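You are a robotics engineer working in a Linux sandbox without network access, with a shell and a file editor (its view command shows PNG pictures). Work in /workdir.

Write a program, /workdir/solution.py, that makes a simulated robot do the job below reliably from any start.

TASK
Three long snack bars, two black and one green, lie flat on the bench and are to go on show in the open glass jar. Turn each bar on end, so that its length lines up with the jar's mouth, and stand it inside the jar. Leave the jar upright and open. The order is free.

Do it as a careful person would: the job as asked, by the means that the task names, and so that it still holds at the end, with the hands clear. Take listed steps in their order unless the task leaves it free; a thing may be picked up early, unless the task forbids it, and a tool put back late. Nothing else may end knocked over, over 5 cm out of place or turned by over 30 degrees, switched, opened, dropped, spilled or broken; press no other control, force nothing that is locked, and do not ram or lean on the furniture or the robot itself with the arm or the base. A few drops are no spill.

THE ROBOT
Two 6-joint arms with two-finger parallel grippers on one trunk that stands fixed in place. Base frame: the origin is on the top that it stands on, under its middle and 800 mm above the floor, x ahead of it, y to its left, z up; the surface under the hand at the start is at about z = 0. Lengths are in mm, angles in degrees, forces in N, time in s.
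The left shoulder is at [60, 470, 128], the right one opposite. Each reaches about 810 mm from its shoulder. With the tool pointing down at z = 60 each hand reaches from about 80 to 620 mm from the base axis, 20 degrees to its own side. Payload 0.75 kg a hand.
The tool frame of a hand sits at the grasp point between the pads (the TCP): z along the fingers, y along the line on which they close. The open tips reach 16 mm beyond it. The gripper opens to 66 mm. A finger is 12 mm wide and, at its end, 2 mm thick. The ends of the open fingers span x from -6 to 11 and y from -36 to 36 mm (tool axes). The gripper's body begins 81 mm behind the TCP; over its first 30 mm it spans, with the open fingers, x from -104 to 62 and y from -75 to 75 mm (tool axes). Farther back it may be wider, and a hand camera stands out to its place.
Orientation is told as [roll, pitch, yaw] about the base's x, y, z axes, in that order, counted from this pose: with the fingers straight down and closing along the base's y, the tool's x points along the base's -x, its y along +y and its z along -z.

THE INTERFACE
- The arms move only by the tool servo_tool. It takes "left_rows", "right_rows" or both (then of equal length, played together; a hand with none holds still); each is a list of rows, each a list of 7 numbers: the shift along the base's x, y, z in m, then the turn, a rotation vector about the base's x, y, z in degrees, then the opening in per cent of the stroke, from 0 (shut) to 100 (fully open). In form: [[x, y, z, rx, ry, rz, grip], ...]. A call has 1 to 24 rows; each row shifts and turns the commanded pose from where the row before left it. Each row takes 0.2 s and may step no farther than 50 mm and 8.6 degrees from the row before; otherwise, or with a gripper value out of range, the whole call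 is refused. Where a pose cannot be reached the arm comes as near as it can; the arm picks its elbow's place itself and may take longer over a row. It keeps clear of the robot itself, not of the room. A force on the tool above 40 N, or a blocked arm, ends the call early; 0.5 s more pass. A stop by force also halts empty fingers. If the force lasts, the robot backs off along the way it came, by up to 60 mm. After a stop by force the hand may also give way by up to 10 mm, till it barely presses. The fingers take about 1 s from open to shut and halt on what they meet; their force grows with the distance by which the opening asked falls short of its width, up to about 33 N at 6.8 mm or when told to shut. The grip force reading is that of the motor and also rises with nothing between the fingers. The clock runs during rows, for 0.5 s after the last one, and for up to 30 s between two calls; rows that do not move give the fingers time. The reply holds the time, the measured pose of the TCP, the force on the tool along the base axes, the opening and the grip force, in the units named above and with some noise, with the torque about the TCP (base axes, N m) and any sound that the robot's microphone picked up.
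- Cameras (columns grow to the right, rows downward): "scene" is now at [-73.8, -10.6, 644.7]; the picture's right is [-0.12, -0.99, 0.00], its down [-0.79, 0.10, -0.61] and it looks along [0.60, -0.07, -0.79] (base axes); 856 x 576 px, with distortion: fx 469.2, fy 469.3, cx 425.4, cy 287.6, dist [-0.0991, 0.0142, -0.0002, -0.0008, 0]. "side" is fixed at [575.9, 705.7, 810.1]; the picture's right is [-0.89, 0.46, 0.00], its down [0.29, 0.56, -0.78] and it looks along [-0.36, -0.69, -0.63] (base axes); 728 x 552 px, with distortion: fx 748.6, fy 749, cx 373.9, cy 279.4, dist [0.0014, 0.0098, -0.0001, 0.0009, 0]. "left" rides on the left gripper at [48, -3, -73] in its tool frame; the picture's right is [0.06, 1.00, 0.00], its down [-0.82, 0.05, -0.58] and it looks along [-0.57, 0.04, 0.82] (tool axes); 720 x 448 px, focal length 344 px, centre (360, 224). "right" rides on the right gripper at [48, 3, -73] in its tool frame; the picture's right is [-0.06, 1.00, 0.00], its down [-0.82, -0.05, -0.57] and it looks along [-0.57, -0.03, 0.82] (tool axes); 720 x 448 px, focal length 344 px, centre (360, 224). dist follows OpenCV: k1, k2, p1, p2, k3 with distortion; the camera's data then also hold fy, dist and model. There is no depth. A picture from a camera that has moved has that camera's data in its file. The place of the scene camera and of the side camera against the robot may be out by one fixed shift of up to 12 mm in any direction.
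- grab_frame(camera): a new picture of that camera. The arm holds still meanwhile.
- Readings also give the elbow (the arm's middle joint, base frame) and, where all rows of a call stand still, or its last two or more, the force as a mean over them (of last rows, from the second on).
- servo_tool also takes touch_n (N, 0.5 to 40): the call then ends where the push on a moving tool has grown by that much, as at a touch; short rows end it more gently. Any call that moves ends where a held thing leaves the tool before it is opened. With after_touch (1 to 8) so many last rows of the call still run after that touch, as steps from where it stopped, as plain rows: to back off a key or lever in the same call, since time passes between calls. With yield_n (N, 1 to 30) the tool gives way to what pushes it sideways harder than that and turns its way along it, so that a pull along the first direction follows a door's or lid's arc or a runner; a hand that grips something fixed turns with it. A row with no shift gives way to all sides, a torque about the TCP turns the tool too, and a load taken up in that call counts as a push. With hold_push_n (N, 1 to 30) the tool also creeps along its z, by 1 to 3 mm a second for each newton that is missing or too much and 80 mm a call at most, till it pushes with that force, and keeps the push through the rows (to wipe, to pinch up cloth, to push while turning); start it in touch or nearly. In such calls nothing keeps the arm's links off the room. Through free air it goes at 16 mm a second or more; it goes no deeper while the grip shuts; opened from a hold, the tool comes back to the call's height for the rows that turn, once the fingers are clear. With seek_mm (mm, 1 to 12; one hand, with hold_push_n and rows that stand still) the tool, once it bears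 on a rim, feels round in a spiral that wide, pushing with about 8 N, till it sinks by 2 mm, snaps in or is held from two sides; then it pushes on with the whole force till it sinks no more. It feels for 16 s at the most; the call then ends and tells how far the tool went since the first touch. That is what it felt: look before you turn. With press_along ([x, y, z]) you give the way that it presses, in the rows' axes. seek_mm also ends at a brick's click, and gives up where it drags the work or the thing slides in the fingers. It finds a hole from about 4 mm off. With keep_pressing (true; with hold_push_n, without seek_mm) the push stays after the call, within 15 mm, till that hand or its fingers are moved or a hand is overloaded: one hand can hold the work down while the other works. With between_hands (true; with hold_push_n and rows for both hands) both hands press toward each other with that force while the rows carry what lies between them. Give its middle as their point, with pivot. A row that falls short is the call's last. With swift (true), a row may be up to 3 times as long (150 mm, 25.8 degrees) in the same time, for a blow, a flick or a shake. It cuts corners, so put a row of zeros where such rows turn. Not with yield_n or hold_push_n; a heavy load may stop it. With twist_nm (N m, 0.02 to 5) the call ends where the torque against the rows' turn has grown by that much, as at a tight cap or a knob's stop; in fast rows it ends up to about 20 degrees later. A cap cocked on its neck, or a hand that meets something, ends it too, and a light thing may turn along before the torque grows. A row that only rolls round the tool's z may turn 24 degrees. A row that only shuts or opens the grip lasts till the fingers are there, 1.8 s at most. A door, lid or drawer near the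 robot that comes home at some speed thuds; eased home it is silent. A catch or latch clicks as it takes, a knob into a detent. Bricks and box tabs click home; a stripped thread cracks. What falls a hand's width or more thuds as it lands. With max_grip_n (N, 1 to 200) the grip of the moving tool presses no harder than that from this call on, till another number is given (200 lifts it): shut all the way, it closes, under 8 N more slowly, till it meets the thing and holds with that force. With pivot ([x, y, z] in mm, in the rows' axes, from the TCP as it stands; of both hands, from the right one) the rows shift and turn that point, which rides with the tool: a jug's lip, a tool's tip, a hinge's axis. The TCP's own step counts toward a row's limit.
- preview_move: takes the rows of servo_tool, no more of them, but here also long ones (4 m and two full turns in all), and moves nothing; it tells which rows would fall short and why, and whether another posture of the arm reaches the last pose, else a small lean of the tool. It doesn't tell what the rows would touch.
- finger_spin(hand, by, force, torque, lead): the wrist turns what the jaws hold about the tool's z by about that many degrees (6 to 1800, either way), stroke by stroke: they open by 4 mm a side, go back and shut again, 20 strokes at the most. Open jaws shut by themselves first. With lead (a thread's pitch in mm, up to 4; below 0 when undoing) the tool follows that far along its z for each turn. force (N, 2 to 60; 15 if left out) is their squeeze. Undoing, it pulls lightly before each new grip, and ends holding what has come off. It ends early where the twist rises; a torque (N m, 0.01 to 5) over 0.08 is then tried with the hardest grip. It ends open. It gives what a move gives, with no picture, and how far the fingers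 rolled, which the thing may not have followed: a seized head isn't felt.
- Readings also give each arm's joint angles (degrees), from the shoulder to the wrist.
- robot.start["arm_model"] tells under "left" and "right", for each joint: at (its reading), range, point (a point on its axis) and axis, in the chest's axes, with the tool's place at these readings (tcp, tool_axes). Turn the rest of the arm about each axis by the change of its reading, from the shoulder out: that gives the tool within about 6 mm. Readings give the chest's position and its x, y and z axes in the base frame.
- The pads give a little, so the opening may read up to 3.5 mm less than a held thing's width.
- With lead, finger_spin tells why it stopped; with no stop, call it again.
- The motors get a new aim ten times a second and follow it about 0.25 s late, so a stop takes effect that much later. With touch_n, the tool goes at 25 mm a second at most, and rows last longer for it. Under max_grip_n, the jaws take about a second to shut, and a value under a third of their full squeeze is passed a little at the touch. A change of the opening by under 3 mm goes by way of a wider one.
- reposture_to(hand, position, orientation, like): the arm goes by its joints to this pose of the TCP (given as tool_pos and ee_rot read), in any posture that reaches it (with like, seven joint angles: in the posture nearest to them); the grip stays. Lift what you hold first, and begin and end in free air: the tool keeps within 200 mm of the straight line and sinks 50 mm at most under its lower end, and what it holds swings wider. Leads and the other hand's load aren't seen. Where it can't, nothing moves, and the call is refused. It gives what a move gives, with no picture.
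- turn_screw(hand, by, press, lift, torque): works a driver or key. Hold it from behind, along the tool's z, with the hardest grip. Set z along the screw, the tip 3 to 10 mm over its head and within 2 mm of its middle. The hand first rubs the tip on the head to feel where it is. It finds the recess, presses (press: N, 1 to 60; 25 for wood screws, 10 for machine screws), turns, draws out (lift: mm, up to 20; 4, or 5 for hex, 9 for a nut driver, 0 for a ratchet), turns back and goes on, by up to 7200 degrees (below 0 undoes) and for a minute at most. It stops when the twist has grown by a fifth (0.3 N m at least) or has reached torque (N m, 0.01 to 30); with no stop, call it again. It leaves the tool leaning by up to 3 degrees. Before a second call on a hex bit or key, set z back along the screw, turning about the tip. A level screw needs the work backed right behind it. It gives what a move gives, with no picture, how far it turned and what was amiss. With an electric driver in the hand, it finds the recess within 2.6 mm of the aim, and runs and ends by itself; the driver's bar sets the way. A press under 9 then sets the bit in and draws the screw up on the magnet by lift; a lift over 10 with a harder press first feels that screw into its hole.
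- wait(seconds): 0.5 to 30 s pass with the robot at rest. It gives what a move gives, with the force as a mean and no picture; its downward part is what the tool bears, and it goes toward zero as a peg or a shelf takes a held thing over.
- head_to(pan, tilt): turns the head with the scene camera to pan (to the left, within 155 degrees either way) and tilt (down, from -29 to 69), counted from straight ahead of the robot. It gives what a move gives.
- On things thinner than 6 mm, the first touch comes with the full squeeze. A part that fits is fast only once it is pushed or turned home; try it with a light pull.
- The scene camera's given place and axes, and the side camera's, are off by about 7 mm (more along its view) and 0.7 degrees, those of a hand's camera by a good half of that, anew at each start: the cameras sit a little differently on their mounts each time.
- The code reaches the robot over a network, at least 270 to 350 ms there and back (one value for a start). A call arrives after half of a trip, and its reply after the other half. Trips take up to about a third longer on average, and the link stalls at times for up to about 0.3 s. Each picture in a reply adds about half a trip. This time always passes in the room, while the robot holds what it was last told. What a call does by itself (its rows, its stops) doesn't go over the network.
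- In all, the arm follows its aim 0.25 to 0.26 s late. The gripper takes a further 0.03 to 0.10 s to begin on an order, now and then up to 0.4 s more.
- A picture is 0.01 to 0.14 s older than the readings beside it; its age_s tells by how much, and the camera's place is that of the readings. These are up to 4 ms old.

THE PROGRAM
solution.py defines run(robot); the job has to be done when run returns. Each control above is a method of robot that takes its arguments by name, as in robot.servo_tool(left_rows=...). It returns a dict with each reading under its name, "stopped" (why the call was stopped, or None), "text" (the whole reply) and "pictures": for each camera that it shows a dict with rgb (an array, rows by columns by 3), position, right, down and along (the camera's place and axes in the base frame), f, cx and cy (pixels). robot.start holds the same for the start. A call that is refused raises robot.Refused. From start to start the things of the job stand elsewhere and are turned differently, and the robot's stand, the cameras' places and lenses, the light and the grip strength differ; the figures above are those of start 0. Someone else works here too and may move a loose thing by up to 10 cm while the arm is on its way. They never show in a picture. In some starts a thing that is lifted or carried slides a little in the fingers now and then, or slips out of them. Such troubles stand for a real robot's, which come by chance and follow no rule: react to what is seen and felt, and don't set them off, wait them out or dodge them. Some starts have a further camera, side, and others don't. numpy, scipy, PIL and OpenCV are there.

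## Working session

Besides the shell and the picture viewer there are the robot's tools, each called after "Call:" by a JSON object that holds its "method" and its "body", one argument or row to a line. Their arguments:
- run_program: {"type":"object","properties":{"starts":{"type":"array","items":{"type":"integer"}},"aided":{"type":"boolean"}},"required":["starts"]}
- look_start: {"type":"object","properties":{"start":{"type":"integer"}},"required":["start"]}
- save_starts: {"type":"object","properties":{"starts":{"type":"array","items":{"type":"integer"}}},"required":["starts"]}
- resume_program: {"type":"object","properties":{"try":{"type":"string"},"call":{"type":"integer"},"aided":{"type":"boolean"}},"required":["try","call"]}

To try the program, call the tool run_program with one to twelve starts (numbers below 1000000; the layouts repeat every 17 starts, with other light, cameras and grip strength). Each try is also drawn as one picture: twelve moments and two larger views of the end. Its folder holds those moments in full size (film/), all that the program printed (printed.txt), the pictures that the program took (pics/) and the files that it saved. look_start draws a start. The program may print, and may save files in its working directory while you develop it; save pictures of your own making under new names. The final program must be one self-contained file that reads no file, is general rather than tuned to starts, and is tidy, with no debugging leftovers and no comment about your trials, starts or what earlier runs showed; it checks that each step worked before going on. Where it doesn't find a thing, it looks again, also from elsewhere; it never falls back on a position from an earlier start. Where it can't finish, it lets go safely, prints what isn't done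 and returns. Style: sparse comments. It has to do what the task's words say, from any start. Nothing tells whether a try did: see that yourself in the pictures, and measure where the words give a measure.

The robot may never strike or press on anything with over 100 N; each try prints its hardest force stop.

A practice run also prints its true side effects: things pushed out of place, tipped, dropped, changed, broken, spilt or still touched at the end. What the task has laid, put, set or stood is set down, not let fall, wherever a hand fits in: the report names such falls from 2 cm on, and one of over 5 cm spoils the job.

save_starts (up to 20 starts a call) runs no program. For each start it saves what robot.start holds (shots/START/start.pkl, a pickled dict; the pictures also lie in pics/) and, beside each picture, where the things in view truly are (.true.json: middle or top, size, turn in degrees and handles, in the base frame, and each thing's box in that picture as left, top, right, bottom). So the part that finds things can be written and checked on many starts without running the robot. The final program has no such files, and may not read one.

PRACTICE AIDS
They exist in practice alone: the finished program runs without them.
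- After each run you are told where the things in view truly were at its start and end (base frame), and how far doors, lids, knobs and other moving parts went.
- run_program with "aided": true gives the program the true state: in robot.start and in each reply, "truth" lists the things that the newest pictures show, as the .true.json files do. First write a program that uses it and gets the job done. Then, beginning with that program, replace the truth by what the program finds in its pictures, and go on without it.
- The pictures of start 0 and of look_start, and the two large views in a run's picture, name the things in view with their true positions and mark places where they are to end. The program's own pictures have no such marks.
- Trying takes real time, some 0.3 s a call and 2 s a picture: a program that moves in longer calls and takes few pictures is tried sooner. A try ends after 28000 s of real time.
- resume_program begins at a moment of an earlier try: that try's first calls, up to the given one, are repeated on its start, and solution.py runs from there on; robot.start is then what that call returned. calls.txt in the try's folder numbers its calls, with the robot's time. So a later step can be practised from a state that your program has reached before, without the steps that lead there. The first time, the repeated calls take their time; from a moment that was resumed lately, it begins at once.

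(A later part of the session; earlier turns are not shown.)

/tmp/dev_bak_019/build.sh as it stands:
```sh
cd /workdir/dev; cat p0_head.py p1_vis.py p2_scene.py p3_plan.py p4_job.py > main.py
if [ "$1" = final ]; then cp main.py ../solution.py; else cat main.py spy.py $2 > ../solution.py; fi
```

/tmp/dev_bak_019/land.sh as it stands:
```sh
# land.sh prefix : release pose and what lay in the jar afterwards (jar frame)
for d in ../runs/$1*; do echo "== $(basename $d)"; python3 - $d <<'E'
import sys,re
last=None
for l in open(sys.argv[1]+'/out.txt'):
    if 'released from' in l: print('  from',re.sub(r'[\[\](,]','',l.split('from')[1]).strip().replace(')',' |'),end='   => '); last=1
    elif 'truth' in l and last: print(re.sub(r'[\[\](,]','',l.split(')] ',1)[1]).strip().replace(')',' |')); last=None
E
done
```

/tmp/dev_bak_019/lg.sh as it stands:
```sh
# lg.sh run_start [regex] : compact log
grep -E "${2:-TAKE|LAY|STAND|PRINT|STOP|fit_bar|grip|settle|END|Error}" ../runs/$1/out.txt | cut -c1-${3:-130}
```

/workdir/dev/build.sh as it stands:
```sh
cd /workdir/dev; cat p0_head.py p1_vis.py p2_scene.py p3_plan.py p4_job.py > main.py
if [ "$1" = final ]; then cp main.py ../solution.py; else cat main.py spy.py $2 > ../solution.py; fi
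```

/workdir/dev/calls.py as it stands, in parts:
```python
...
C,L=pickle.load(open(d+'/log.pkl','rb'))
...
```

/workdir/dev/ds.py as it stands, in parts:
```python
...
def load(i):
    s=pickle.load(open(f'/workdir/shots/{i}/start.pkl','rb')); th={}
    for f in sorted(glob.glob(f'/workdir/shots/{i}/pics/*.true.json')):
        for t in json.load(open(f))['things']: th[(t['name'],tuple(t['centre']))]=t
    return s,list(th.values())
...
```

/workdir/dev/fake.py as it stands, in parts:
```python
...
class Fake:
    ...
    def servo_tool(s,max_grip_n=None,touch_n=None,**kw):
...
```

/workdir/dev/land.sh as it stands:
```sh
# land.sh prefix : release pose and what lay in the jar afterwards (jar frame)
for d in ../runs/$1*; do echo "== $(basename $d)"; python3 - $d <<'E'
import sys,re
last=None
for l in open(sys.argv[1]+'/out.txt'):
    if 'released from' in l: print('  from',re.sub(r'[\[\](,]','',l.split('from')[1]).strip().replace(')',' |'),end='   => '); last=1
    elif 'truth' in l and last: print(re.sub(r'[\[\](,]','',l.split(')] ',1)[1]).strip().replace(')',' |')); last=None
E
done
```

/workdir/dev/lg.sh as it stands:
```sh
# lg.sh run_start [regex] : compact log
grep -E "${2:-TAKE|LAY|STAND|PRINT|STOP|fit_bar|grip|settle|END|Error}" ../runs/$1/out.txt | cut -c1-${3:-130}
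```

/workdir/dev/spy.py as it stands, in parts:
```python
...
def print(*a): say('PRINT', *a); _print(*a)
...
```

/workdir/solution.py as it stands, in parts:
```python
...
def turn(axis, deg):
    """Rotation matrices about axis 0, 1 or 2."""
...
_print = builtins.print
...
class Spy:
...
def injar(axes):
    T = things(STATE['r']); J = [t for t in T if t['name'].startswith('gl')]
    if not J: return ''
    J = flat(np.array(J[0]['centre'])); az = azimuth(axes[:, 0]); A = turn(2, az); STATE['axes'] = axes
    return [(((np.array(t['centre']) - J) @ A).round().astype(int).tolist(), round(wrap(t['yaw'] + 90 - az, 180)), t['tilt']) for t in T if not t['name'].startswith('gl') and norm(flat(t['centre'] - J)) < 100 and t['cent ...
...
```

Call:
{"method": "run_program", "body": {
  "starts": [1020,1021,1022,1025,1026,1027,1028,1030,1032,1033],
  "aided": true
}}

```text
start 1020: the program ran to its end; ended at 487 s after 169 calls; force stops 0; side effects: none; picture: runs/024_start1020/film.png
truly, at the start (base frame, mm): sesame bar middle [213.0, -105.0, 10.0], turned -85.0 degrees; glass storage jar middle [394.0, -43.0, 82.0], turned 170.0 degrees; pea stick pack middle [247.0, 219.0, 10.0], turned -143.0 degrees; sesame bar middle [293.0, -361.0, 10.0], turned 106.0 degrees; stock card middle [586.0, 530.0, 430.0], turned -90.0 degrees; purple tub lid middle [370.0, 364.0, 64.0], turned -90.0 degrees; green tub lid middle [230.0, 364.0, 64.0], turned -90.0 degrees; ink pad middle [606.0, 375.0, 438.0], turned -90.0 degrees; spray bottle trigger middle [403.0, 750.0, 225.0], turned to -0.0 degrees (shut 0.0, open 20.0); sweet scoop middle [300.0, 499.0, 21.0], turned 2.0 degrees; tub with the purple lid middle [370.0, 364.0, 33.0], turned -90.0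 degrees; tub with the green lid middle [230.0, 364.0, 33.0], turned -90.0 degrees; tongs middle [326.0, 590.0, 15.0], turned 0.0 degrees; rubber stamp middle [606.0, 680.0, 469.0], turned -90.0 degrees; spray bottle middle [440.0, 750.0, 135.0], turned 0.0 degrees; tub with the white lid middle [606.0, 220.0, 463.0], turned -90.0 degrees
truly, at the end (base frame, mm): sesame bar middle [414.0, -41.0, 65.0], turned 99.0 degrees; glass storage jar middle [389.0, -44.0, 82.0], turned 165.0 degrees; pea stick pack middle [362.0, -47.0, 80.0], turned -80.0 degrees; sesame bar middle [383.0, -46.0, 59.0], turned -81.0 degrees; stock card middle [586.0, 530.0, 430.0], turned -90.0 degrees; ink pad middle [606.0, 375.0, 438.0], turned -90.0 degrees; purple tub lid middle [370.0, 364.0, 64.0], turned -90.0 degrees; green tub lid middle [230.0, 364.0, 64.0], turned -90.0 degrees; spray bottle trigger middle [403.0, 750.0, 225.0], turned to -0.0 degrees (shut 0.0, open 20.0); shop scale middle [370.0, -630.0, 210.0], turned -90.0 degrees; sweet scoop middle [300.0, 499.0, 21.0], turned 2.0 degrees; tub with the purple lid middle [370.0, 364.0, 33.0], turned -90.0 degrees; tub with the green lid middle [230.0, 364.0, 33.0], turned -90.0 degrees; tongs middle [326.0, 590.0, 15.0], turned 0.0 degrees; shop scale tare button middle [226.0, -690.0, 64.0], slid to -0.0 (shut 0.0, open 2.0); rubber stamp middle [606.0, 680.0, 469.0], turned -90.0 degrees
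truly, parts that move: spray bottle trigger turns from 0 (shut) to 20 (open) degrees: -0 at the start, -0 to -0 on the way, -0 at the end; shop scale tare button slides from 0 (shut) to 2 (open) mm: -0 at the start, -0 to -0 on the way, -0 at the end; top drawer slides from 0 (shut) to 695 (open) mm: 0 at the start, 0 to 0 on the way, 0 at the end; second drawer slides from 0 (shut) to 695 (open) mm: 0 at the start, 0 to 0 on the way, 0 at the end
the jar is not where it was

start 1021: the program ran to its end; ended at 563 s after 185 calls; force stops 0; side effects: none; picture: runs/024_start1021/film.png
truly, at the start (base frame, mm): sesame bar middle [52.0, -145.0, 10.0], turned 167.0 degrees; glass storage jar middle [157.0, 33.0, 82.0], turned 129.0 degrees; pea stick pack middle [221.0, 281.0, 10.0], turned -141.0 degrees; sesame bar middle [272.0, -243.0, 10.0], turned -15.0 degrees; purple tub lid middle [376.0, 435.0, 64.0], turned -77.0 degrees; green tub lid middle [244.0, 357.0, 64.0], turned -74.0 degrees; ink pad middle [606.0, 475.0, 438.0], turned -90.0 degrees; tub with the purple lid middle [376.0, 435.0, 33.0], turned -77.0 degrees; tub with the green lid middle [244.0, 357.0, 33.0], turned -74.0 degrees; sweet scoop middle [243.0, 565.0, 21.0], turned 2.0 degrees; stock card middle [586.0, 630.0, 430.0], turned -90.0 degrees; steel mixing bowl middle [524.0, 460.0, 40.0], turned -90.0 degrees; tub with the white lid middle [606.0, 320.0, 463.0], turned -90.0 degrees; white tub lid middle [606.0, 320.0, 494.0], turned -90.0 degrees; tongs middle [326.0, 690.0, 15.0], turned 0.0 degrees; spray bottle trigger middle [404.0, 850.0, 225.0], turned to -0.0 degrees (shut 0.0, open 20.0)
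truly, at the end (base frame, mm): sesame bar middle [166.0, 46.0, 66.0], turned -50.0 degrees; glass storage jar middle [157.0, 36.0, 82.0], turned 129.0 degrees; pea stick pack middle [153.0, 29.0, 66.0], turned -50.0 degrees; sesame bar middle [135.0, 18.0, 66.0], turned 130.0 degrees; ink pad middle [606.0, 475.0, 438.0], turned -90.0 degrees; shop scale middle [370.0, -530.0, 210.0], turned -90.0 degrees; purple tub lid middle [376.0, 435.0, 64.0], turned -77.0 degrees; green tub lid middle [254.0, 365.0, 64.0], turned -74.0 degrees; stock card middle [586.0, 630.0, 430.0], turned -90.0 degrees; shop scale tare button middle [226.0, -590.0, 64.0], slid to -0.0 (shut 0.0, open 2.0); tub with the purple lid middle [376.0, 435.0, 33.0], turned -77.0 degrees; tub with the white lid middle [606.0, 320.0, 463.0], turned -90.0 degrees; tub with the green lid middle [254.0, 365.0, 33.0], turned -74.0 degrees; sweet scoop middle [243.0, 565.0, 21.0], turned 2.0 degrees; white tub lid middle [606.0, 320.0, 494.0], turned -90.0 degrees; steel mixing bowl middle [524.0, 460.0, 40.0], turned -90.0 degrees
truly, parts that move: spray bottle trigger turns from 0 (shut) to 20 (open) degrees: -0 at the start, -0 to -0 on the way, -0 at the end; shop scale tare button slides from 0 (shut) to 2 (open) mm: -0 at the start, -0 to -0 on the way, -0 at the end; power key of the label printer slides from 0 (shut) to 2 (open) mm: -0 at the start, -0 to -0 on the way, -0 at the end; green sweets key of the label printer slides from 0 (shut) to 2 (open) mm: -0 at the start, -0 to -0 on the way, -0 at the end; lid of the label printer turns from 0 (shut) to 105 (open) degrees: -0 at the start, -0 to -0 on the way, -0 at the end; top drawer slides from 0 (shut) to 695 (open) mm: 0 at the start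, 0 to 0 on the way, 0 at the end
the black bar is not where it was
the right arm stopped: stopped in row 6 (right hand): the held thing left the tool; the commanded pose is now the measured one

start 1022: the program ran to its end; ended at 437 s after 147 calls; force stops 0; side effects: none; picture: runs/024_start1022/film.png
truly, at the start (base frame, mm): sesame bar middle [254.0, -228.0, 10.0], turned -78.0 degrees; glass storage jar middle [422.0, -32.0, 82.0], turned -68.0 degrees; pea stick pack middle [162.0, 171.0, 10.0], turned 128.0 degrees; sesame bar middle [353.0, -355.0, 10.0], turned -11.0 degrees; purple tub lid middle [370.0, 374.0, 64.0], turned -90.0 degrees; green tub lid middle [230.0, 374.0, 64.0], turned -90.0 degrees; ink pad middle [606.0, 375.0, 438.0], turned -90.0 degrees; spray bottle trigger middle [403.0, 750.0, 225.0], turned to -0.0 degrees (shut 0.0, open 20.0); sweet scoop middle [300.0, 509.0, 21.0], turned 2.0 degrees; tub with the purple lid middle [370.0, 374.0, 33.0], turned -90.0 degrees; tub with the green lid middle [230.0, 374.0, 33.0], turned -90.0 degrees; tongs middle [326.0, 590.0, 15.0], turned 0.0 degrees; spray bottle middle [440.0, 750.0, 135.0], turned 0.0 degrees; tub with the white lid middle [606.0, 220.0, 463.0], turned -90.0 degrees; steel mixing bowl middle [580.0, 404.0, 40.0], turned -90.0 degrees; shop scale middle [370.0, -630.0, 210.0], turned -90.0 degrees
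truly, at the end (base frame, mm): sesame bar middle [450.0, -32.0, 67.0], turned 101.0 degrees; glass storage jar middle [421.0, -38.0, 82.0], turned -71.0 degrees; pea stick pack middle [409.0, -39.0, 67.0], turned -79.0 degrees; sesame bar middle [429.0, -33.0, 67.0], turned -79.0 degrees; ink pad middle [606.0, 375.0, 438.0], turned -90.0 degrees; purple tub lid middle [370.0, 374.0, 64.0], turned -90.0 degrees; green tub lid middle [230.0, 374.0, 64.0], turned -90.0 degrees; spray bottle trigger middle [403.0, 750.0, 225.0], turned to -0.0 degrees (shut 0.0, open 20.0); shop scale middle [370.0, -630.0, 210.0], turned -90.0 degrees; sweet scoop middle [300.0, 509.0, 21.0], turned 2.0 degrees; tub with the purple lid middle [370.0, 374.0, 33.0], turned -90.0 degrees; tub with the green lid middle [230.0, 374.0, 33.0], turned -90.0 degrees; tongs middle [326.0, 590.0, 15.0], turned 0.0 degrees; shop scale tare button middle [226.0, -690.0, 64.0], slid to -0.0 (shut 0.0, open 2.0); tub with the white lid middle [606.0, 220.0, 463.0], turned -90.0 degrees; spray bottle middle [440.0, 750.0, 135.0], turned 0.0 degrees
truly, parts that move: spray bottle trigger turns from 0 (shut) to 20 (open) degrees: -0 at the start, -0 to -0 on the way, -0 at the end; shop scale tare button slides from 0 (shut) to 2 (open) mm: -0 at the start, -0 to -0 on the way, -0 at the end; top drawer slides from 0 (shut) to 695 (open) mm: 0 at the start, 0 to 0 on the way, 0 at the end

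start 1025: the program ran to its end; ended at 452 s after 163 calls; force stops 0; side effects: none; picture: runs/024_start1025/film.png
truly, at the start (base frame, mm): sesame bar middle [351.0, -113.0, 10.0], turned 156.0 degrees; glass storage jar middle [191.0, -20.0, 82.0], turned -6.0 degrees; pea stick pack middle [369.0, 246.0, 10.0], turned -70.0 degrees; sesame bar middle [407.0, -261.0, 10.0], turned -168.0 degrees; purple tub lid middle [370.0, 412.0, 64.0], turned -90.0 degrees; green tub lid middle [230.0, 412.0, 64.0], turned -90.0 degrees; ink pad middle [606.0, 425.0, 438.0], turned -90.0 degrees; tub with the purple lid middle [370.0, 412.0, 33.0], turned -90.0 degrees; tub with the green lid middle [230.0, 412.0, 33.0], turned -90.0 degrees; sweet scoop middle [300.0, 547.0, 21.0], turned 2.0 degrees; tongs middle [326.0, 640.0, 15.0], turned 0.0 degrees; tub with the white lid middle [606.0, 270.0, 463.0], turned -90.0 degrees; steel mixing bowl middle [580.0, 442.0, 40.0], turned -90.0 degrees; white tub lid middle [606.0, 270.0, 494.0], turned -90.0 degrees; spray bottle middle [440.0, 800.0, 135.0], turned 0.0 degrees
truly, at the end (base frame, mm): sesame bar middle [202.0, -9.0, 65.0], turned -46.0 degrees; glass storage jar middle [188.0, -18.0, 82.0], turned -7.0 degrees; pea stick pack middle [169.0, -37.0, 66.0], turned -46.0 degrees; sesame bar middle [182.0, -20.0, 65.0], turned -46.0 degrees; purple tub lid middle [370.0, 412.0, 64.0], turned -90.0 degrees; green tub lid middle [230.0, 412.0, 64.0], turned -90.0 degrees; ink pad middle [606.0, 425.0, 438.0], turned -90.0 degrees; shop scale middle [370.0, -580.0, 210.0], turned -90.0 degrees; tub with the purple lid middle [370.0, 412.0, 33.0], turned -90.0 degrees; tub with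 the green lid middle [230.0, 412.0, 33.0], turned -90.0 degrees; sweet scoop middle [300.0, 547.0, 21.0], turned 2.0 degrees; shop scale tare button middle [226.0, -640.0, 64.0], slid to -0.0 (shut 0.0, open 2.0); tongs middle [326.0, 640.0, 15.0], turned 0.0 degrees; tub with the white lid middle [606.0, 270.0, 463.0], turned -90.0 degrees; white tub lid middle [606.0, 270.0, 494.0], turned -90.0 degrees; steel mixing bowl middle [580.0, 442.0, 40.0], turned -90.0 degrees
truly, parts that move: shop scale tare button slides from 0 (shut) to 2 (open) mm: -0 at the start, -0 to -0 on the way, -0 at the end; power key of the label printer slides from 0 (shut) to 2 (open) mm: -0 at the start, -0 to -0 on the way, -0 at the end; top drawer slides from 0 (shut) to 695 (open) mm: 0 at the start, 0 to 0 on the way, 0 at the end
the fingers missed the black bar

start 1026: the program ran to its end; ended at 438 s after 149 calls; force stops 0; side effects: none; picture: runs/024_start1026/film.png
truly, at the start (base frame, mm): sesame bar middle [96.0, -187.0, 10.0], turned 89.0 degrees; glass storage jar middle [237.0, -28.0, 82.0], turned 117.0 degrees; pea stick pack middle [186.0, 197.0, 10.0], turned 6.0 degrees; sesame bar middle [460.0, -295.0, 10.0], turned 82.0 degrees; purple tub lid middle [370.0, 377.0, 64.0], turned -90.0 degrees; green tub lid middle [230.0, 377.0, 64.0], turned -90.0 degrees; sweet scoop middle [300.0, 512.0, 21.0], turned 2.0 degrees; tub with the purple lid middle [370.0, 377.0, 33.0], turned -90.0 degrees; tub with the green lid middle [230.0, 377.0, 33.0], turned -90.0 degrees; tongs middle [326.0, 590.0, 15.0], turned 0.0 degrees; spray bottle middle [440.0, 750.0, 135.0], turned 0.0 degrees; steel mixing bowl middle [580.0, 407.0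, 40.0], turned -90.0 degrees; tub with the white lid middle [606.0, 220.0, 463.0], turned -90.0 degrees; white tub lid middle [606.0, 220.0, 494.0], turned -90.0 degrees
truly, at the end (base frame, mm): sesame bar middle [267.0, -33.0, 66.0], turned 98.0 degrees; glass storage jar middle [239.0, -37.0, 82.0], turned 117.0 degrees; pea stick pack middle [220.0, -32.0, 64.0], turned 96.0 degrees; sesame bar middle [243.0, -29.0, 65.0], turned -82.0 degrees; purple tub lid middle [370.0, 377.0, 64.0], turned -90.0 degrees; green tub lid middle [230.0, 377.0, 64.0], turned -90.0 degrees; shop scale middle [370.0, -630.0, 210.0], turned -90.0 degrees; sweet scoop middle [300.0, 512.0, 21.0], turned 2.0 degrees; tub with the purple lid middle [370.0, 377.0, 33.0], turned -90.0 degrees; tub with the green lid middle [230.0, 377.0, 33.0], turned -90.0 degrees; tongs middle [326.0, 590.0, 15.0], turned 0.0 degrees; shop scale tare button middle [226.0, -690.0, 64.0], slid to -0.0 (shut 0.0, open 2.0); tub with the white lid middle [606.0, 220.0, 463.0], turned -90.0 degrees; spray bottle middle [440.0, 750.0, 135.0], turned 0.0 degrees; white tub lid middle [606.0, 220.0, 494.0], turned -90.0 degrees; steel mixing bowl middle [580.0, 407.0, 40.0], turned -90.0 degrees
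truly, parts that move: shop scale tare button slides from 0 (shut) to 2 (open) mm: -0 at the start, -0 to -0 on the way, -0 at the end; top drawer slides from 0 (shut) to 695 (open) mm: 0 at the start, 0 to 0 on the way, 0 at the end; second drawer slides from 0 (shut) to 695 (open) mm: 0 at the start, 0 to 0 on the way, 0 at the end; spray bottle trigger turns from 0 (shut) to 20 (open) degrees: -0 at the start, -0 to -0 on the way, -0 at the end
the black bar is not where it was
the right arm stopped: stopped in row 6 (right hand): the held thing left the tool; the commanded pose is now the measured one

start 1027: the program ran to its end; ended at 429 s after 150 calls; force stops 0; side effects: none; picture: runs/024_start1027/film.png
truly, at the start (base frame, mm): sesame bar middle [302.0, -176.0, 10.0], turned -82.0 degrees; glass storage jar middle [347.0, -39.0, 82.0], turned -15.0 degrees; pea stick pack middle [301.0, 180.0, 10.0], turned -45.0 degrees; sesame bar middle [322.0, -255.0, 10.0], turned 104.0 degrees; purple tub lid middle [370.0, 354.0, 64.0], turned -90.0 degrees; green tub lid middle [230.0, 354.0, 64.0], turned -90.0 degrees; sweet scoop middle [300.0, 489.0, 21.0], turned 2.0 degrees; tub with the purple lid middle [370.0, 354.0, 33.0], turned -90.0 degrees; tub with the green lid middle [230.0, 354.0, 33.0], turned -90.0 degrees; tub with the white lid middle [606.0, 320.0, 463.0], turned -90.0 degrees; white tub lid middle [606.0, 320.0, 494.0], turned -90.0 degrees; tongs middle [326.0, 690.0, 15.0], turned 0.0 degrees; steel mixing bowl middle [580.0, 384.0, 40.0], turned -90.0 degrees; shop scale middle [370.0, -530.0, 210.0], turned -90.0 degrees
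truly, at the end (base frame, mm): sesame bar middle [371.0, -39.0, 66.0], turned 87.0 degrees; glass storage jar middle [344.0, -38.0, 82.0], turned -16.0 degrees; pea stick pack middle [349.0, -37.0, 65.0], turned 87.0 degrees; sesame bar middle [326.0, -33.0, 64.0], turned -94.0 degrees; shop scale middle [370.0, -530.0, 210.0], turned -90.0 degrees; purple tub lid middle [370.0, 354.0, 64.0], turned -90.0 degrees; green tub lid middle [230.0, 354.0, 64.0], turned -90.0 degrees; shop scale tare button middle [226.0, -590.0, 64.0], slid to -0.0 (shut 0.0, open 2.0); sweet scoop middle [300.0, 489.0, 21.0], turned 2.0 degrees; tub with the purple lid middle [370.0, 354.0, 33.0], turned -90.0 degrees; tub with the green lid middle [230.0, 354.0, 33.0], turned -90.0 degrees; tub with the white lid middle [606.0, 320.0, 463.0], turned -90.0 degrees; white tub lid middle [606.0, 320.0, 494.0], turned -90.0 degrees; tongs middle [326.0, 690.0, 15.0], turned 0.0 degrees; power key of the label printer middle [280.0, -782.0, 89.0], slid to -0.0 (shut 0.0, open 2.0); steel mixing bowl middle [580.0, 384.0, 40.0], turned -90.0 degrees
truly, parts that move: shop scale tare button slides from 0 (shut) to 2 (open) mm: -0 at the start, -0 to -0 on the way, -0 at the end; power key of the label printer slides from 0 (shut) to 2 (open) mm: -0 at the start, -0 to -0 on the way, -0 at the end
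the fingers missed the black bar

start 1028: the program ran to its end; ended at 570 s after 180 calls; force stops 0; side effects: none; picture: runs/024_start1028/film.png
truly, at the start (base frame, mm): sesame bar middle [148.0, -268.0, 10.0], turned -167.0 degrees; glass storage jar middle [263.0, -160.0, 82.0], turned 127.0 degrees; pea stick pack middle [245.0, 13.0, 10.0], turned 156.0 degrees; sesame bar middle [432.0, -349.0, 10.0], turned -98.0 degrees; spray bottle trigger middle [403.0, 750.0, 225.0], turned to -0.0 degrees (shut 0.0, open 20.0); sweet scoop middle [300.0, 396.0, 21.0], turned 2.0 degrees; tongs middle [326.0, 590.0, 15.0], turned 0.0 degrees; purple tub lid middle [370.0, 261.0, 64.0], turned -90.0 degrees; green tub lid middle [230.0, 261.0, 64.0], turned -90.0 degrees; tub with the purple lid middle [370.0, 261.0, 33.0], turned -90.0 degrees; tub with the green lid middle [230.0, 261.0, 33.0], turned -90.0 degrees; spray bottle middle [440.0, 750.0, 135.0], turned 0.0 degrees; shop scale middle [370.0, -630.0, 210.0], turned -90.0 degrees; shop scale tare button middle [226.0, -690.0, 64.0], slid to -0.0 (shut 0.0, open 2.0); steel mixing bowl middle [580.0, 291.0, 40.0], turned -90.0 degrees; top drawer middle [241.0, 548.0, -112.0], slid to 0.0 (shut 0.0, open 695.0)
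truly, at the end (base frame, mm): sesame bar middle [266.0, -167.0, 65.0], turned -96.0 degrees; glass storage jar middle [262.0, -165.0, 82.0], turned 126.0 degrees; pea stick pack middle [243.0, -174.0, 68.0], turned -79.0 degrees; sesame bar middle [287.0, -171.0, 66.0], turned 85.0 degrees; shop scale middle [370.0, -630.0, 210.0], turned -90.0 degrees; spray bottle trigger middle [403.0, 750.0, 225.0], turned to -0.0 degrees (shut 0.0, open 20.0); sweet scoop middle [300.0, 396.0, 21.0], turned 2.0 degrees; shop scale tare button middle [226.0, -690.0, 64.0], slid to -0.0 (shut 0.0, open 2.0); purple tub lid middle [370.0, 261.0, 64.0], turned -90.0 degrees; tongs middle [326.0, 590.0, 15.0], turned 0.0 degrees; green tub lid middle [230.0, 261.0, 64.0], turned -90.0 degrees; tub with the purple lid middle [370.0, 261.0, 33.0], turned -90.0 degrees; tub with the green lid middle [230.0, 261.0, 33.0], turned -90.0 degrees; spray bottle middle [440.0, 750.0, 135.0], turned 0.0 degrees
truly, parts that move: spray bottle trigger turns from 0 (shut) to 20 (open) degrees: -0 at the start, -0 to -0 on the way, -0 at the end; shop scale tare button slides from 0 (shut) to 2 (open) mm: -0 at the start, -0 to -0 on the way, -0 at the end; top drawer slides from 0 (shut) to 695 (open) mm: 0 at the start, 0 to 0 on the way, 0 at the end
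the right arm does not get where it should
the right arm does not get where it should

start 1030: the program ran to its end; ended at 375 s after 133 calls; force stops 0; side effects: none; picture: runs/024_start1030/film.png
truly, at the start (base frame, mm): sesame bar middle [80.0, 109.0, 10.0], turned 112.0 degrees; glass storage jar middle [148.0, 265.0, 82.0], turned -168.0 degrees; pea stick pack middle [241.0, 458.0, 10.0], turned -37.0 degrees; sesame bar middle [412.0, 42.0, 10.0], turned -8.0 degrees; power key of the label printer middle [280.0, -482.0, 89.0], slid to -0.0 (shut 0.0, open 2.0); green sweets key of the label printer middle [280.0, -520.0, 89.0], slid to -0.0 (shut 0.0, open 2.0); lid of the label printer middle [374.0, -520.0, 92.0], turned to -0.0 degrees (shut 0.0, open 105.0); purple sweets key of the label printer middle [280.0, -558.0, 89.0], slid to -0.0 (shut 0.0, open 2.0); label roll middle [372.0, -520.0, 61.0], turned -90.0 degrees; label printer middle [323.0, -520.0, 44.0], turned -90.0 degrees; shop scale tare button middle [226.0, -290.0, 64.0], slid to -0.0 (shut 0.0, open 2.0); shop scale middle [370.0, -230.0, 210.0], turned -90.0 degrees; tub with the white lid middle [606.0, 620.0, 463.0], turned -90.0 degrees; white tub lid middle [606.0, 620.0, 494.0], turned -90.0 degrees; purple tub lid middle [319.0, 730.0, 64.0], turned -90.0 degrees; green tub lid middle [179.0, 730.0, 64.0], turned -90.0 degrees
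truly, at the end (base frame, mm): sesame bar middle [145.0, 257.0, 67.0], turned -16.0 degrees; glass storage jar middle [148.0, 267.0, 82.0], turned -169.0 degrees; pea stick pack middle [153.0, 277.0, 67.0], turned -17.0 degrees; sesame bar middle [140.0, 238.0, 67.0], turned 164.0 degrees; power key of the label printer middle [280.0, -482.0, 89.0], slid to -0.0 (shut 0.0, open 2.0); green sweets key of the label printer middle [280.0, -520.0, 89.0], slid to -0.0 (shut 0.0, open 2.0); lid of the label printer middle [374.0, -520.0, 92.0], turned to -0.0 degrees (shut 0.0, open 105.0); purple sweets key of the label printer middle [280.0, -558.0, 89.0], slid to -0.0 (shut 0.0, open 2.0); label roll middle [372.0, -520.0, 61.0], turned -90.0 degrees; label printer middle [323.0, -520.0, 44.0], turned -90.0 degrees; shop scale tare button middle [226.0, -290.0, 64.0], slid to -0.0 (shut 0.0, open 2.0); shop scale middle [370.0, -230.0, 210.0], turned -90.0 degrees; tub with the white lid middle [606.0, 620.0, 463.0], turned -90.0 degrees; white tub lid middle [606.0, 620.0, 494.0], turned -90.0 degrees; purple tub lid middle [319.0, 730.0, 64.0], turned -90.0 degrees; green tub lid middle [179.0, 730.0, 64.0], turned -90.0 degrees
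truly, parts that move: power key of the label printer slides from 0 (shut) to 2 (open) mm: -0 at the start, -0 to -0 on the way, -0 at the end; green sweets key of the label printer slides from 0 (shut) to 2 (open) mm: -0 at the start, -0 to -0 on the way, -0 at the end; lid of the label printer turns from 0 (shut) to 105 (open) degrees: -0 at the start, -0 to -0 on the way, -0 at the end; purple sweets key of the label printer slides from 0 (shut) to 2 (open) mm: -0 at the start, -0 to -0 on the way, -0 at the end; shop scale tare button slides from 0 (shut) to 2 (open) mm: -0 at the start, -0 to -0 on the way, -0 at the end; left bench cupboard door turns from 0 (shut) to 108 (open) degrees: 0 at the start, 0 to 0 on the way, 0 at the end

start 1032: the program ran to its end; ended at 344 s after 123 calls; force stops 0; side effects: none; picture: runs/024_start1032/film.png
truly, at the start (base frame, mm): sesame bar middle [187.0, -281.0, 10.0], turned -164.0 degrees; glass storage jar middle [389.0, -143.0, 82.0], turned -52.0 degrees; pea stick pack middle [291.0, 61.0, 10.0], turned 128.0 degrees; sesame bar middle [283.0, -399.0, 10.0], turned 66.0 degrees; stock card middle [586.0, 480.0, 430.0], turned -90.0 degrees; tongs middle [326.0, 540.0, 15.0], turned 0.0 degrees; sweet scoop middle [300.0, 339.0, 21.0], turned 2.0 degrees; ink pad middle [606.0, 325.0, 438.0], turned -90.0 degrees; spray bottle middle [440.0, 700.0, 135.0], turned 0.0 degrees; rubber stamp middle [606.0, 630.0, 469.0], turned -90.0 degrees; purple tub lid middle [370.0, 204.0, 64.0], turned -90.0 degrees; green tub lid middle [230.0, 204.0, 64.0], turned -90.0 degrees; tub with the purple lid middle [370.0, 204.0, 33.0], turned -90.0 degrees; tub with the green lid middle [230.0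, 204.0, 33.0], turned -90.0 degrees; top drawer middle [241.0, 498.0, -112.0], slid to 0.0 (shut 0.0, open 695.0); tub with the white lid middle [606.0, 170.0, 463.0], turned -90.0 degrees
truly, at the end (base frame, mm): sesame bar middle [381.0, -144.0, 59.0], turned 91.0 degrees; glass storage jar middle [386.0, -144.0, 82.0], turned -53.0 degrees; pea stick pack middle [412.0, -143.0, 66.0], turned -89.0 degrees; sesame bar middle [358.0, -145.0, 77.0], turned -87.0 degrees; spray bottle trigger middle [403.0, 700.0, 225.0], turned to -0.0 degrees (shut 0.0, open 20.0); stock card middle [586.0, 480.0, 430.0], turned -90.0 degrees; tongs middle [326.0, 540.0, 15.0], turned 0.0 degrees; sweet scoop middle [300.0, 339.0, 21.0], turned 2.0 degrees; ink pad middle [606.0, 325.0, 438.0], turned -90.0 degrees; shop scale middle [370.0, -680.0, 210.0], turned -90.0 degrees; spray bottle middle [440.0, 700.0, 135.0], turned 0.0 degrees; rubber stamp middle [606.0, 630.0, 469.0], turned -90.0 degrees; purple tub lid middle [370.0, 204.0, 64.0], turned -90.0 degrees; green tub lid middle [230.0, 204.0, 64.0], turned -90.0 degrees; shop scale tare button middle [226.0, -740.0, 64.0], slid to -0.0 (shut 0.0, open 2.0); tub with the purple lid middle [370.0, 204.0, 33.0], turned -90.0 degrees
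truly, parts that move: top drawer slides from 0 (shut) to 695 (open) mm: 0 at the start, 0 to 0 on the way, 0 at the end; shop scale tare button slides from 0 (shut) to 2 (open) mm: -0 at the start, -0 to -0 on the way, -0 at the end; spray bottle trigger turns from 0 (shut) to 20 (open) degrees: -0 at the start, -0 to -0 on the way, -0 at the end

start 1033: the program ran to its end; ended at 416 s after 144 calls; force stops 0; side effects: none; picture: runs/024_start1033/film.png
truly, at the start (base frame, mm): sesame bar middle [171.0, -284.0, 10.0], turned 113.0 degrees; glass storage jar middle [300.0, -205.0, 82.0], turned 91.0 degrees; pea stick pack middle [300.0, 10.0, 10.0], turned 116.0 degrees; sesame bar middle [487.0, -381.0, 10.0], turned -123.0 degrees; stock card middle [586.0, 530.0, 430.0], turned -90.0 degrees; ink pad middle [606.0, 375.0, 438.0], turned -90.0 degrees; sweet scoop middle [300.0, 363.0, 21.0], turned 2.0 degrees; tongs middle [326.0, 590.0, 15.0], turned 0.0 degrees; purple tub lid middle [370.0, 228.0, 64.0], turned -90.0 degrees; green tub lid middle [230.0, 228.0, 64.0], turned -90.0 degrees; spray bottle middle [440.0, 750.0, 135.0], turned 0.0 degrees; rubber stamp middle [606.0, 680.0, 469.0], turned -90.0 degrees; tub with the purple lid middle [370.0, 228.0, 33.0], turned -90.0 degrees; tub with the green lid middle [230.0, 228.0, 33.0], turned -90.0 degrees; tub with the white lid middle [606.0, 220.0, 463.0], turned -90.0 degrees; white tub lid middle [606.0, 220.0, 494.0], turned -90.0 degrees
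truly, at the end (base frame, mm): sesame bar middle [305.0, -215.0, 66.0], turned -99.0 degrees; glass storage jar middle [299.0, -213.0, 82.0], turned 89.0 degrees; pea stick pack middle [325.0, -219.0, 66.0], turned -99.0 degrees; sesame bar middle [280.0, -212.0, 64.0], turned 81.0 degrees; stock card middle [586.0, 530.0, 430.0], turned -90.0 degrees; shop scale middle [370.0, -630.0, 210.0], turned -90.0 degrees; ink pad middle [606.0, 375.0, 438.0], turned -90.0 degrees; sweet scoop middle [300.0, 363.0, 21.0], turned 2.0 degrees; tongs middle [326.0, 590.0, 15.0], turned 0.0 degrees; purple tub lid middle [370.0, 228.0, 64.0], turned -90.0 degrees; green tub lid middle [230.0, 228.0, 64.0], turned -90.0 degrees; shop scale tare button middle [226.0, -690.0, 64.0], slid to -0.0 (shut 0.0, open 2.0); spray bottle middle [440.0, 750.0, 135.0], turned 0.0 degrees; rubber stamp middle [606.0, 680.0, 469.0], turned -90.0 degrees; tub with the purple lid middle [370.0, 228.0, 33.0], turned -90.0 degrees; tub with the green lid middle [230.0, 228.0, 33.0], turned -90.0 degrees
truly, parts that move: shop scale tare button slides from 0 (shut) to 2 (open) mm: -0 at the start, -0 to -0 on the way, -0 at the end; top drawer slides from 0 (shut) to 695 (open) mm: 0 at the start, 0 to 0 on the way, 0 at the end
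```

```bash
cd /workdir/dev; sh land.sh 024 | sed 's/from.*=> //' 
```

```text
== 024_start1020
  24 4 65 13 73 |
  23 4 65 12 73 | -8 -2 58 13 57 |
  25 3 65 9 74 | -27 -3 80 10 76 | -6 -2 59 9 59 |
== 024_start1021
  25 1 66 -4 76 |
  8 3 66 0 77 | 28 0 66 0 77 |
  -13 -2 66 0 76 | 8 3 66 0 77 | 28 0 66 0 77 |
== 024_start1022
  29 2 67 4 80 |
  30 1 67 1 80 | 9 4 67 1 79 |
  30 1 67 1 80 | -12 1 67 1 79 | 9 4 67 1 79 |
== 024_start1025
  27 2 66 0 77 |
  27 3 66 3 76 | 6 -2 66 3 75 |
  -17 2 65 4 73 | 27 2 66 4 76 | 6 -2 65 4 74 |
== 024_start1026
  26 4 66 13 76 |
  28 4 66 7 77 | 4 8 66 14 75 |
  28 4 66 8 77 | -19 5 64 6 71 | 4 8 65 8 73 |
== 024_start1027
  27 -2 66 -2 76 |
  27 -1 66 -2 76 | 5 1 65 -2 74 |
  27 -1 66 -3 76 | 5 1 65 -3 74 | -18 5 64 -4 70 |
== 024_start1028
  25 -7 66 3 76 |
  4 -2 65 -6 73 | 25 -6 66 -6 74 |
  4 -2 65 -6 73 | -19 -9 68 11 74 | 25 -6 66 -5 74 |
== 024_start1030
  31 4 67 3 80 |
  10 1 67 4 80 | 30 2 67 4 80 |
  10 1 67 4 80 | -11 1 67 3 80 | 30 2 67 4 80 |
== 024_start1032
  26 2 65 1 75 |
  -8 -1 57 -1 56 | 26 1 65 1 75 |
  -5 0 59 1 59 | 26 1 66 1 75 | -28 -1 77 3 77 |
== 024_start1033
  27 -5 66 -3 77 |
  6 -2 66 -9 76 | 26 -6 66 -9 76 |
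  6 -2 66 -9 76 | 26 -6 66 -9 76 | -19 1 64 -9 69 |
```

```bash
cd /workdir/dev; sh lg.sh 024_start1020 "STAND|PRINT|STOP|fit_jar|lean|settle|contents" 170 | head -50; sh lg.sh 024_start1028 "TAKE|LAY|STAND|PRINT|STOP|settle" 150
```

```text
[13] STAND right 0.0
[17]   settle [-0.2 -0.6 -0.2] [0.1 0.1 0.1] [7.5, 22.2, 12.6]
[18]   fit_jar [-6.7  2.5 -8.5] 0.53 [([-66, -3, 270], 7, 88)]
[18]   lean [3.4 3.7 0.1] 0.68
[20]   settle [ 0.4 -1.  -0. ] [0.3 0.3 0. ] [-10.4, -18.3, -11.4]
[21]   fit_jar [1.3 4.1 6.2] 0.73 [([0, -6, 245], 7, 86)]
[24]   fit_jar [ 4.6 -5.8  0.1] 0.54 [([6, 5, 164], 8, 83)]
[28]   fit_jar [ 2.9 -1.8  1.3] 0.6 [([12, 2, 119], 9, 79)]
[35]   fit_jar [-10.5   3.6  -4.1] 0.64 [([24, 4, 65], 13, 73)]
[35]   contents {'black': 0.134, 'green': 0.0}
[46] STOP touch
[47] STOP touch
[54] STOP touch
[67] STAND right 0.0
[71]   settle [ 1.9 -0.7 -1.3] [ 0.2  0.1 -0.2] [8.4, 22.0, 12.5]
[72]   fit_jar [-7.5  2.9 -8.4] 0.55 [([24, 4, 65], 13, 73), ([-67, -1, 268], 1, 84)]
[75]   fit_jar [1.9 2.5 3.9] 0.79 [([24, 4, 65], 13, 73), ([-20, -4, 247], 2, 83)]
[78]   fit_jar [ 3.7 -5.6 -0.9] 0.5 [([24, 4, 65], 13, 73), ([-21, 2, 185], 3, 81)]
[83]   fit_jar [ 3.7 -2.8  2.9] 0.45 [([24, 4, 65], 13, 73), ([-9, 1, 121], 4, 77)]
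[90]   fit_jar [-9.4  7.1 -1.8] 0.64 [([23, 4, 65], 12, 73), ([-8, -2, 58], 13, 57)]
[90]   contents {'black': 0.24, 'green': 0.0}
[101] STOP touch
[108] STOP touch
[123] STAND right 0.0
[127]   fit_jar [ 10.4  -1.1 -21.1] 0.42 [([23, 4, 65], 12, 73), ([-68, 2, 266], 1, 89), ([-8, -2, 58], 13, 57)]
[130]   fit_jar [-11.4   9.3  -9. ] 0.49 [([23, 4, 65], 12, 73), ([-13, -6, 239], 2, 87), ([-8, -2, 58], 13, 57)]
[133]   fit_jar [ 5.3 -6.   6.3] 0.26 [([23, 4, 65], 12, 73), ([-29, 9, 156], 2, 86), ([-8, -2, 58], 13, 57)]
[138]   fit_jar [ 8.3  2.9 -5.1] 0.24 [([23, 4, 65], 12, 73), ([-20, 6, 111], 3, 82), ([-8, -2, 58], 13, 57)]
[138] PRINT the jar is not where it was
[142] STAND right 0.0
[147]   fit_jar [-8.  3. -9.] 0.42 [([23, 4, 65], 12, 73), ([-66, 4, 266], 1, 90), ([-8, -2, 58], 13, 57)]
[148]   settle [-0.8 -1.1  0.8] [ 0.1  0.  -0.4] [8.4, 20.8, 9.7]
[149]   fit_jar [1.4 0.4 4.1] 0.56 [([23, 4, 65], 12, 73), ([-31, -2, 249], 2, 88), ([-8, -2, 58], 13, 57)]
[154]   fit_jar [ 1.6 -6.5 -0.2] 0.67 [([24, 3, 65], 9, 73), ([-31, 6, 177], 3, 88), ([-8, -2, 58], 10, 57)]
[158]   settle [ 0.9  0.6 -2.3] [-0.1  0.3 -0.2] [-0.9, -6.3, -6.7]
[159]   fit_jar [ 3.8 -2.1  1.6] 0.52 [([24, 3, 65], 9, 73), ([-26, 1, 128], 3, 82), ([-8, -2, 58], 10, 57)]
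[166]   fit_jar [-9.2  8.7 -1.4] 0.68 [([25, 3, 65], 9, 74), ([-27, -3, 80], 10, 76), ([-6, -2, 59], 9, 59)]
[166]   contents {'black': 0.186, 'green': 0.131}
[3] TAKE right black [ 428. -347.] -9
[14] STAND right 0.0
[35] TAKE right black [ 147. -267.] 104 0 -5 66.0
[42] STOP touch
[44] LAY [ 130. -240.   10.] 135
[49] STOP touch
[54] TAKE right black [ 118. -235.] 131
[62] PRINT the right arm does not get where it should
[65] TAKE right black [ 118. -235.] 131
[73] PRINT the right arm does not get where it should
[76] TAKE right black [ 118. -235.] -49 0 -5 66.0
[83] STOP touch
[85] LAY [ 130. -240.   10.] -30
[90] STOP touch
[94] TAKE right black [ 113. -231.] 150
[106] STAND right 0.0
[126] TAKE left green [243.  13.] 67 0 -5 66.0
[135] STOP touch
[138] LAY [250.   0.  10.] 30
[142] STOP touch
[147] TAKE right green [246.  -2.] 32
[158] STAND right 0.0
```

```bash
cd /workdir/dev; cat > hang.py <<'E'
import sys,re,glob,ast
for d in sorted(sum([glob.glob('../runs/'+p+'*') for p in sys.argv[1:]],[])):
    rows=[];cur=None;pf=None
    for l in open(d+'/out.txt'):
        if 'fit_bar' in l: pf=l
        if 'STAND' in l: cur=dict(side=l.split()[2][0],az=l.split()[3],h=[],lean='',fin=None); rows.append(cur)
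        elif cur and 'lean' in l: cur['lean']=l.split('lean')[1].strip()
        elif cur and 'fit_jar' in l and '[(' in l:
            L=ast.literal_eval(l[l.index('[('):])
            hi=[b for b in L if b[0][2]>95]
            if hi: cur['h'].append(hi[0])
            else: cur['fin']=L
    print(d[8:], rows[0]['az'] if rows else '')
    for r in rows:
        if r['h']: print('  ',r['side'],[b[2] for b in r['h']], r['h'][-1][0], r['h'][-1][1], '->', sorted([(b[0][0],b[2]) for b in r['fin'] or []],reverse=True), r['lean'])
E
python hang.py 019 024
```

```text
019_start11 0.0
   r [88, 89, 86, 83] [16, 1, 120] 0 -> [] 
   r [84, 85, 85, 79] [-6, -2, 126] 5 -> [] 
   r [83, 85, 84, 80] [-26, -2, 131] 1 -> [] 
019_start14 0.0
   l [82, 87, 84, 81] [17, 3, 124] 3 -> [] 
   l [88, 94, 92, 87] [6, 1, 126] 2 -> [] 
   l [93, 98, 96, 90] [-13, 0, 129] 1 -> [] 
019_start15 0.0
   r [90, 91, 89, 84] [15, 0, 120] 3 -> [] 
   r [89, 90, 90, 85] [-6, -1, 119] 1 -> [] 
   r [94, 95, 95, 89] [-26, 1, 131] 3 -> [] 
019_start16 270.0
   l [82, 89, 87, 82] [20, 0, 121] 7 -> [] 
   l [86, 93, 92, 87] [4, 2, 126] 0 -> [] 
019_start3 0.0
   r [86, 89, 86, 82] [15, 0, 122] -2 -> [] 
   r [86, 88, 87, 82] [-2, 1, 126] -5 -> [] 
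   r [85, 81, 81, 76] [-25, 1, 132] -4 -> [] 
019_start4 0.0
   r [84, 88, 86, 82] [19, 2, 115] 1 -> [] 
   r [83, 87, 87, 82] [0, 1, 128] -3 -> [] 
   r [89, 94, 93, 88] [-15, 1, 129] 0 -> [] 
019_start9 0.0
   r [83, 84, 82, 77] [11, -2, 121] 3 -> [] 
   r [86, 88, 87, 82] [-4, 0, 126] -4 -> [] 
   r [86, 88, 87, 82] [-23, -2, 131] 2 -> [] 
024_start1020 0.0
   r [88, 86, 83, 79] [12, 2, 119] 9 -> [(24, 73)] [3.4 3.7 0.1] 0.68
   r [84, 83, 81, 77] [-9, 1, 121] 4 -> [(23, 73), (-8, 57)] 
   r [89, 87, 86, 82] [-20, 6, 111] 3 -> [] 
   r [90, 88, 88, 82] [-26, 1, 128] 3 -> [(25, 74), (-6, 59), (-27, 76)] 
024_start1021 220.0
   l [83, 87, 84, 80] [15, 1, 121] -2 -> [(25, 76)] [-2.7  0.7 -0. ] 0.73
   l [84, 88, 87, 83] [-1, 1, 118] 1 -> [(28, 77), (8, 77)] 
   l [83, 87, 87, 82] [-22, 0, 127] 2 -> [(28, 77), (8, 77), (-13, 76)] 
024_start1022 10.0
   r [87, 90, 87, 83] [19, 1, 117] 5 -> [(29, 80)] [ 0.  -1.6 -0. ] 0.6
   r [81, 86, 84, 79] [-1, 1, 127] 2 -> [(30, 80), (9, 79)] 
   r [89, 93, 91, 86] [-19, -1, 125] 2 -> [(30, 80), (9, 79), (-12, 79)] 
024_start1025 220.0
   l [83, 87, 84, 80] [16, -3, 120] 4 -> [(27, 77)] [-1.6  3.7 -0.1] 0.52
   l [83, 89, 88, 82] [2, -3, 130] 4 -> [(27, 76), (6, 75)] 
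   l [81, 87, 85, 80] [-20, -2, 134] 6 -> [(27, 76), (6, 74), (-17, 73)] 
024_start1026 0.0
   r [84, 87, 84, 80] [17, -2, 122] 7 -> [(26, 76)] [-1.2 -0.9  0. ] 0.63
   r [86, 89, 88, 83] [0, -3, 124] -2 -> [(28, 77), (4, 75)] 
   r [84, 88, 87, 82] [-23, -1, 130] -1 -> [(28, 77), (4, 73), (-19, 71)] 
024_start1027 0.0
   r [87, 87, 85, 80] [13, 0, 114] 0 -> [(27, 76)] [1.8 0.8 0. ] 0.63
   r [88, 89, 89, 83] [-1, -1, 123] -1 -> [(27, 76), (5, 74)] 
   r [90, 91, 91, 85] [-22, 1, 123] -4 -> [(27, 76), (5, 74), (-18, 70)] 
024_start1028 0.0
   r [78, 84, 81, 77] [17, -5, 124] 2 -> [(25, 76)] [-1.9 -3.7  0.1] 0.82
   r [81, 86, 86, 81] [0, -1, 127] -6 -> [(25, 74), (4, 73)] 
   r [82, 88, 87, 82] [-18, -2, 136] -3 -> [(25, 74), (4, 73), (-19, 74)] 
024_start1030 250.0
   l [90, 92, 90, 85] [18, 2, 120] 1 -> [(31, 80)] [-1. -1.  0.] 0.77
   l [87, 89, 89, 83] [-1, 2, 125] 5 -> [(30, 80), (10, 80)] 
   l [87, 89, 88, 83] [-22, -1, 129] 4 -> [(30, 80), (10, 80), (-11, 80)] 
024_start1032 0.0
   r [85, 88, 85, 81] [12, 3, 119] 0 -> [(26, 75)] [ 1.8 -0.7 -0. ] 0.91
   r [84, 87, 87, 81] [-3, 2, 125] 5 -> [(26, 75), (-8, 56)] 
   r [84, 87, 86, 81] [-24, 0, 130] -1 -> [(26, 75), (-5, 59), (-28, 77)] 
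024_start1033 0.0
   r [85, 89, 85, 81] [15, -3, 121] -6 -> [(27, 77)] [-1.2 -0.9  0. ] 0.93
   r [85, 88, 87, 82] [-1, 0, 127] -8 -> [(26, 76), (6, 76)] 
   r [81, 85, 84, 79] [-24, 0, 131] -3 -> [(26, 76), (6, 76), (-19, 69)] 
```

```bash
cd /workdir/dev; cat calls.py | head -20; sh lg.sh 024_start1032 "STAND|contents|released|grip" 100; grep -n "" ../runs/024_start1032/calls.txt | sed -n '68,82p' | cut -c1-120
```

```text
import sys,pickle,glob,numpy as np
np.set_printoptions(suppress=True,precision=1,linewidth=220)
d=sorted(glob.glob('../runs/*'))[-1] if sys.argv[1]=='last' else sorted(glob.glob('../runs/'+sys.argv[1]+'*'))[0]
C,L=pickle.load(open(d+'/log.pkl','rb'))
for i in range(int(sys.argv[2])-1,min(int(sys.argv[3]),len(C))):
    n,kw,r=C[i]
    if n=='servo_tool':
        s=[k for k in kw if k.endswith('rows')][0][:-5]; R=np.array(kw[s+'_rows'])
        print(i+1,s[0],len(R),R[:,:3].sum(0)*1000,R[:,3:6].sum(0),round(R[-1,6]),'->',r[s+'_tool_pos'],r[s+'_ee_rot'],np.delete(r[s+'_joint angles'],2).round().astype(int),np.round(r[s+'_force']).astype(int),r[s+'_gripper_width'],r['stopped'] or '',{k:v for k,v in kw.items() if not k.endswith('rows')} or '',{k:v for k,v in r.items() if 'sound' in k} or '')
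    else: print(i+1,n,kw)
[14]   grip 0 33.1 [248.2  26.5   1. ] [-1.8, 1.3, 5.9]
[15] STAND right 0.0
[31]   released from [([12, 3, 119], 0, 81)]
[31]   grip 39.0 37.0 [ 423.2 -141.3  125. ] [-0.1, 1.9, 8.4]
[35]   contents {'black': 0.001, 'green': 0.188}
[49]   grip 0 33.2 [ 171.4 -236.3    4.9] [-0.7, -9.2, 1.4]
[50] STAND right 0.0
[65]   released from [([-3, 2, 125], 5, 81), ([26, 2, 65], 1, 75)]
[65]   grip 39.0 39.0 [ 401.9 -142.2  136.9] [0.7, 3.1, 6.1]
[69]   contents {'black': 0.141, 'green': 0.099}
[81]   grip 0 33.1 [ 284.1 -396.4    1. ] [2.5, -1.3, 0.9]
[98]   grip 0 33.0 [ 333.  -329.1    5.2] [-2.4, -1.9, 4.5]
[99] STAND right 0.0
[116]   released from [([-8, -1, 57], -1, 56), ([26, 1, 65], 1, 75), ([-24, 0, 130], -1, 81)]
[116]   grip 39.0 39.2 [ 383.5 -139.7  150.9] [-0.6, 0.3, 3.8]
[120]   contents {'black': 0.199, 'green': 0.094}
68:68 178.3 s servo_tool
69:69 178.6 s grab_frame
70:70 186.6 s servo_tool
71:71 188.2 s servo_tool
72:72 188.6 s grab_frame
73:73 212.2 s servo_tool
74:74 217.9 s servo_tool
75:75 218.9 s servo_tool
76:76 220.6 s servo_tool
77:77 220.9 s grab_frame
78:78 226.2 s servo_tool
79:79 227.6 s servo_tool
80:80 230.3 s servo_tool
81:81 232.7 s servo_tool
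82:82 234.7 s servo_tool
```

```bash
cd /workdir/dev; python calls.py 024_start1032 58 69 | cut -c1-190; cat > mk_replay.py <<'E'
# mk_replay.py run a b az [edit] : solution.py that replays calls a..b with a truth picture after each
import sys,pickle,glob
d=glob.glob('../runs/'+sys.argv[1])[0]; C,L=pickle.load(open(d+'/log.pkl','rb'))
calls=[(n,kw) for n,kw,r in C[int(sys.argv[2])-1:int(sys.argv[3])] if n=='servo_tool']
open('e_replay.py','w').write(f'''
REPLAY={calls!r}
def run(robot):
    rb=Spy(robot)
    for n,kw in REPLAY:
        side=[k for k in kw if k.endswith('rows')][0][:-5]
        rb.servo_tool(**kw); rb.grab_frame(camera=side); _print(injar(turn(2,{sys.argv[4]})))
''')
E
python mk_replay.py 024_start1032 63 68 0; sh build.sh x e_replay.py
```

```text
58 r 1 [ 2.1  3.8 -5. ] [-0.7  0.5 -0.1] 0 -> [361.4, -143.6, 244.1] [-2.1, 35.7, 178.7] [  60    2   91  -32   69 -112] [ -7 -12  -8] 33.2   
59 grab_frame {'camera': 'right'}
60 r 7 [ 19.5   1.3 -59.2] [0.1 5.  0.2] 0 -> [381.3, -140.5, 188.8] [-2.4, 31.2, 178.5] [  56    7   94  -28   62 -113] [0 3 6] 33.2   
61 r 1 [-0.4 -1.8 -3.9] [-0.3  0.5  0.3] 0 -> [381.3, -141.9, 183.9] [-2.1, 30.5, 179.1] [  56    7   95  -27   61 -114] [-1 -1  3] 33.2   
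62 grab_frame {'camera': 'right'}
63 r 3 [  5.7  -2.1 -20.9] [-0.   0.8 -0.1] 0 -> [387.1, -144.3, 162.3] [-2.1, 29.8, 179.0] [  54    9   97  -27   58 -114] [-2 -4  0] 33.2   
64 r 3 [  3.7   0.8 -14.1] [-0.   0.1 -0. ] 0 -> [390.4, -143.0, 149.3] [-2.0, 29.7, 178.9] [  54   10   98  -28   56 -113] [0 2 6] 33.2   
65 r 1 [0. 0. 0.] [0. 0. 0.] 59 -> [390.9, -142.6, 149.0] [-2.2, 29.8, 178.9] [  54   10   98  -28   56 -113] [1 3 6] 39.0  {'max_grip_n': 18} 
66 r 4 [-9.8 -2.1 35.9] [-0.1 -0.9 -0. ] 59 -> [381.9, -147.5, 166.9] [0.1, 29.2, 179.5] [  55    8   96  -28   61 -114] [ 0 -1 -8] 39.2   
67 r 6 [-21.5  -1.  141.5] [ 1.8 -7.5  0.4] 59 -> [362.5, -143.7, 308.0] [-2.3, 36.7, 179.1] [  60    2   79  -31   78 -119] [ 1  0 -7] 39.2   
68 r 3 [-50.5  -5.3  15.2] [-0.1  2.  -0.4] 100 -> [314.1, -147.5, 331.0] [-2.5, 35.7, 178.7] [  66   -2   79  -32   85 -115] [5 7 0] 66.1   
69 grab_frame {'camera': 'right'}
```

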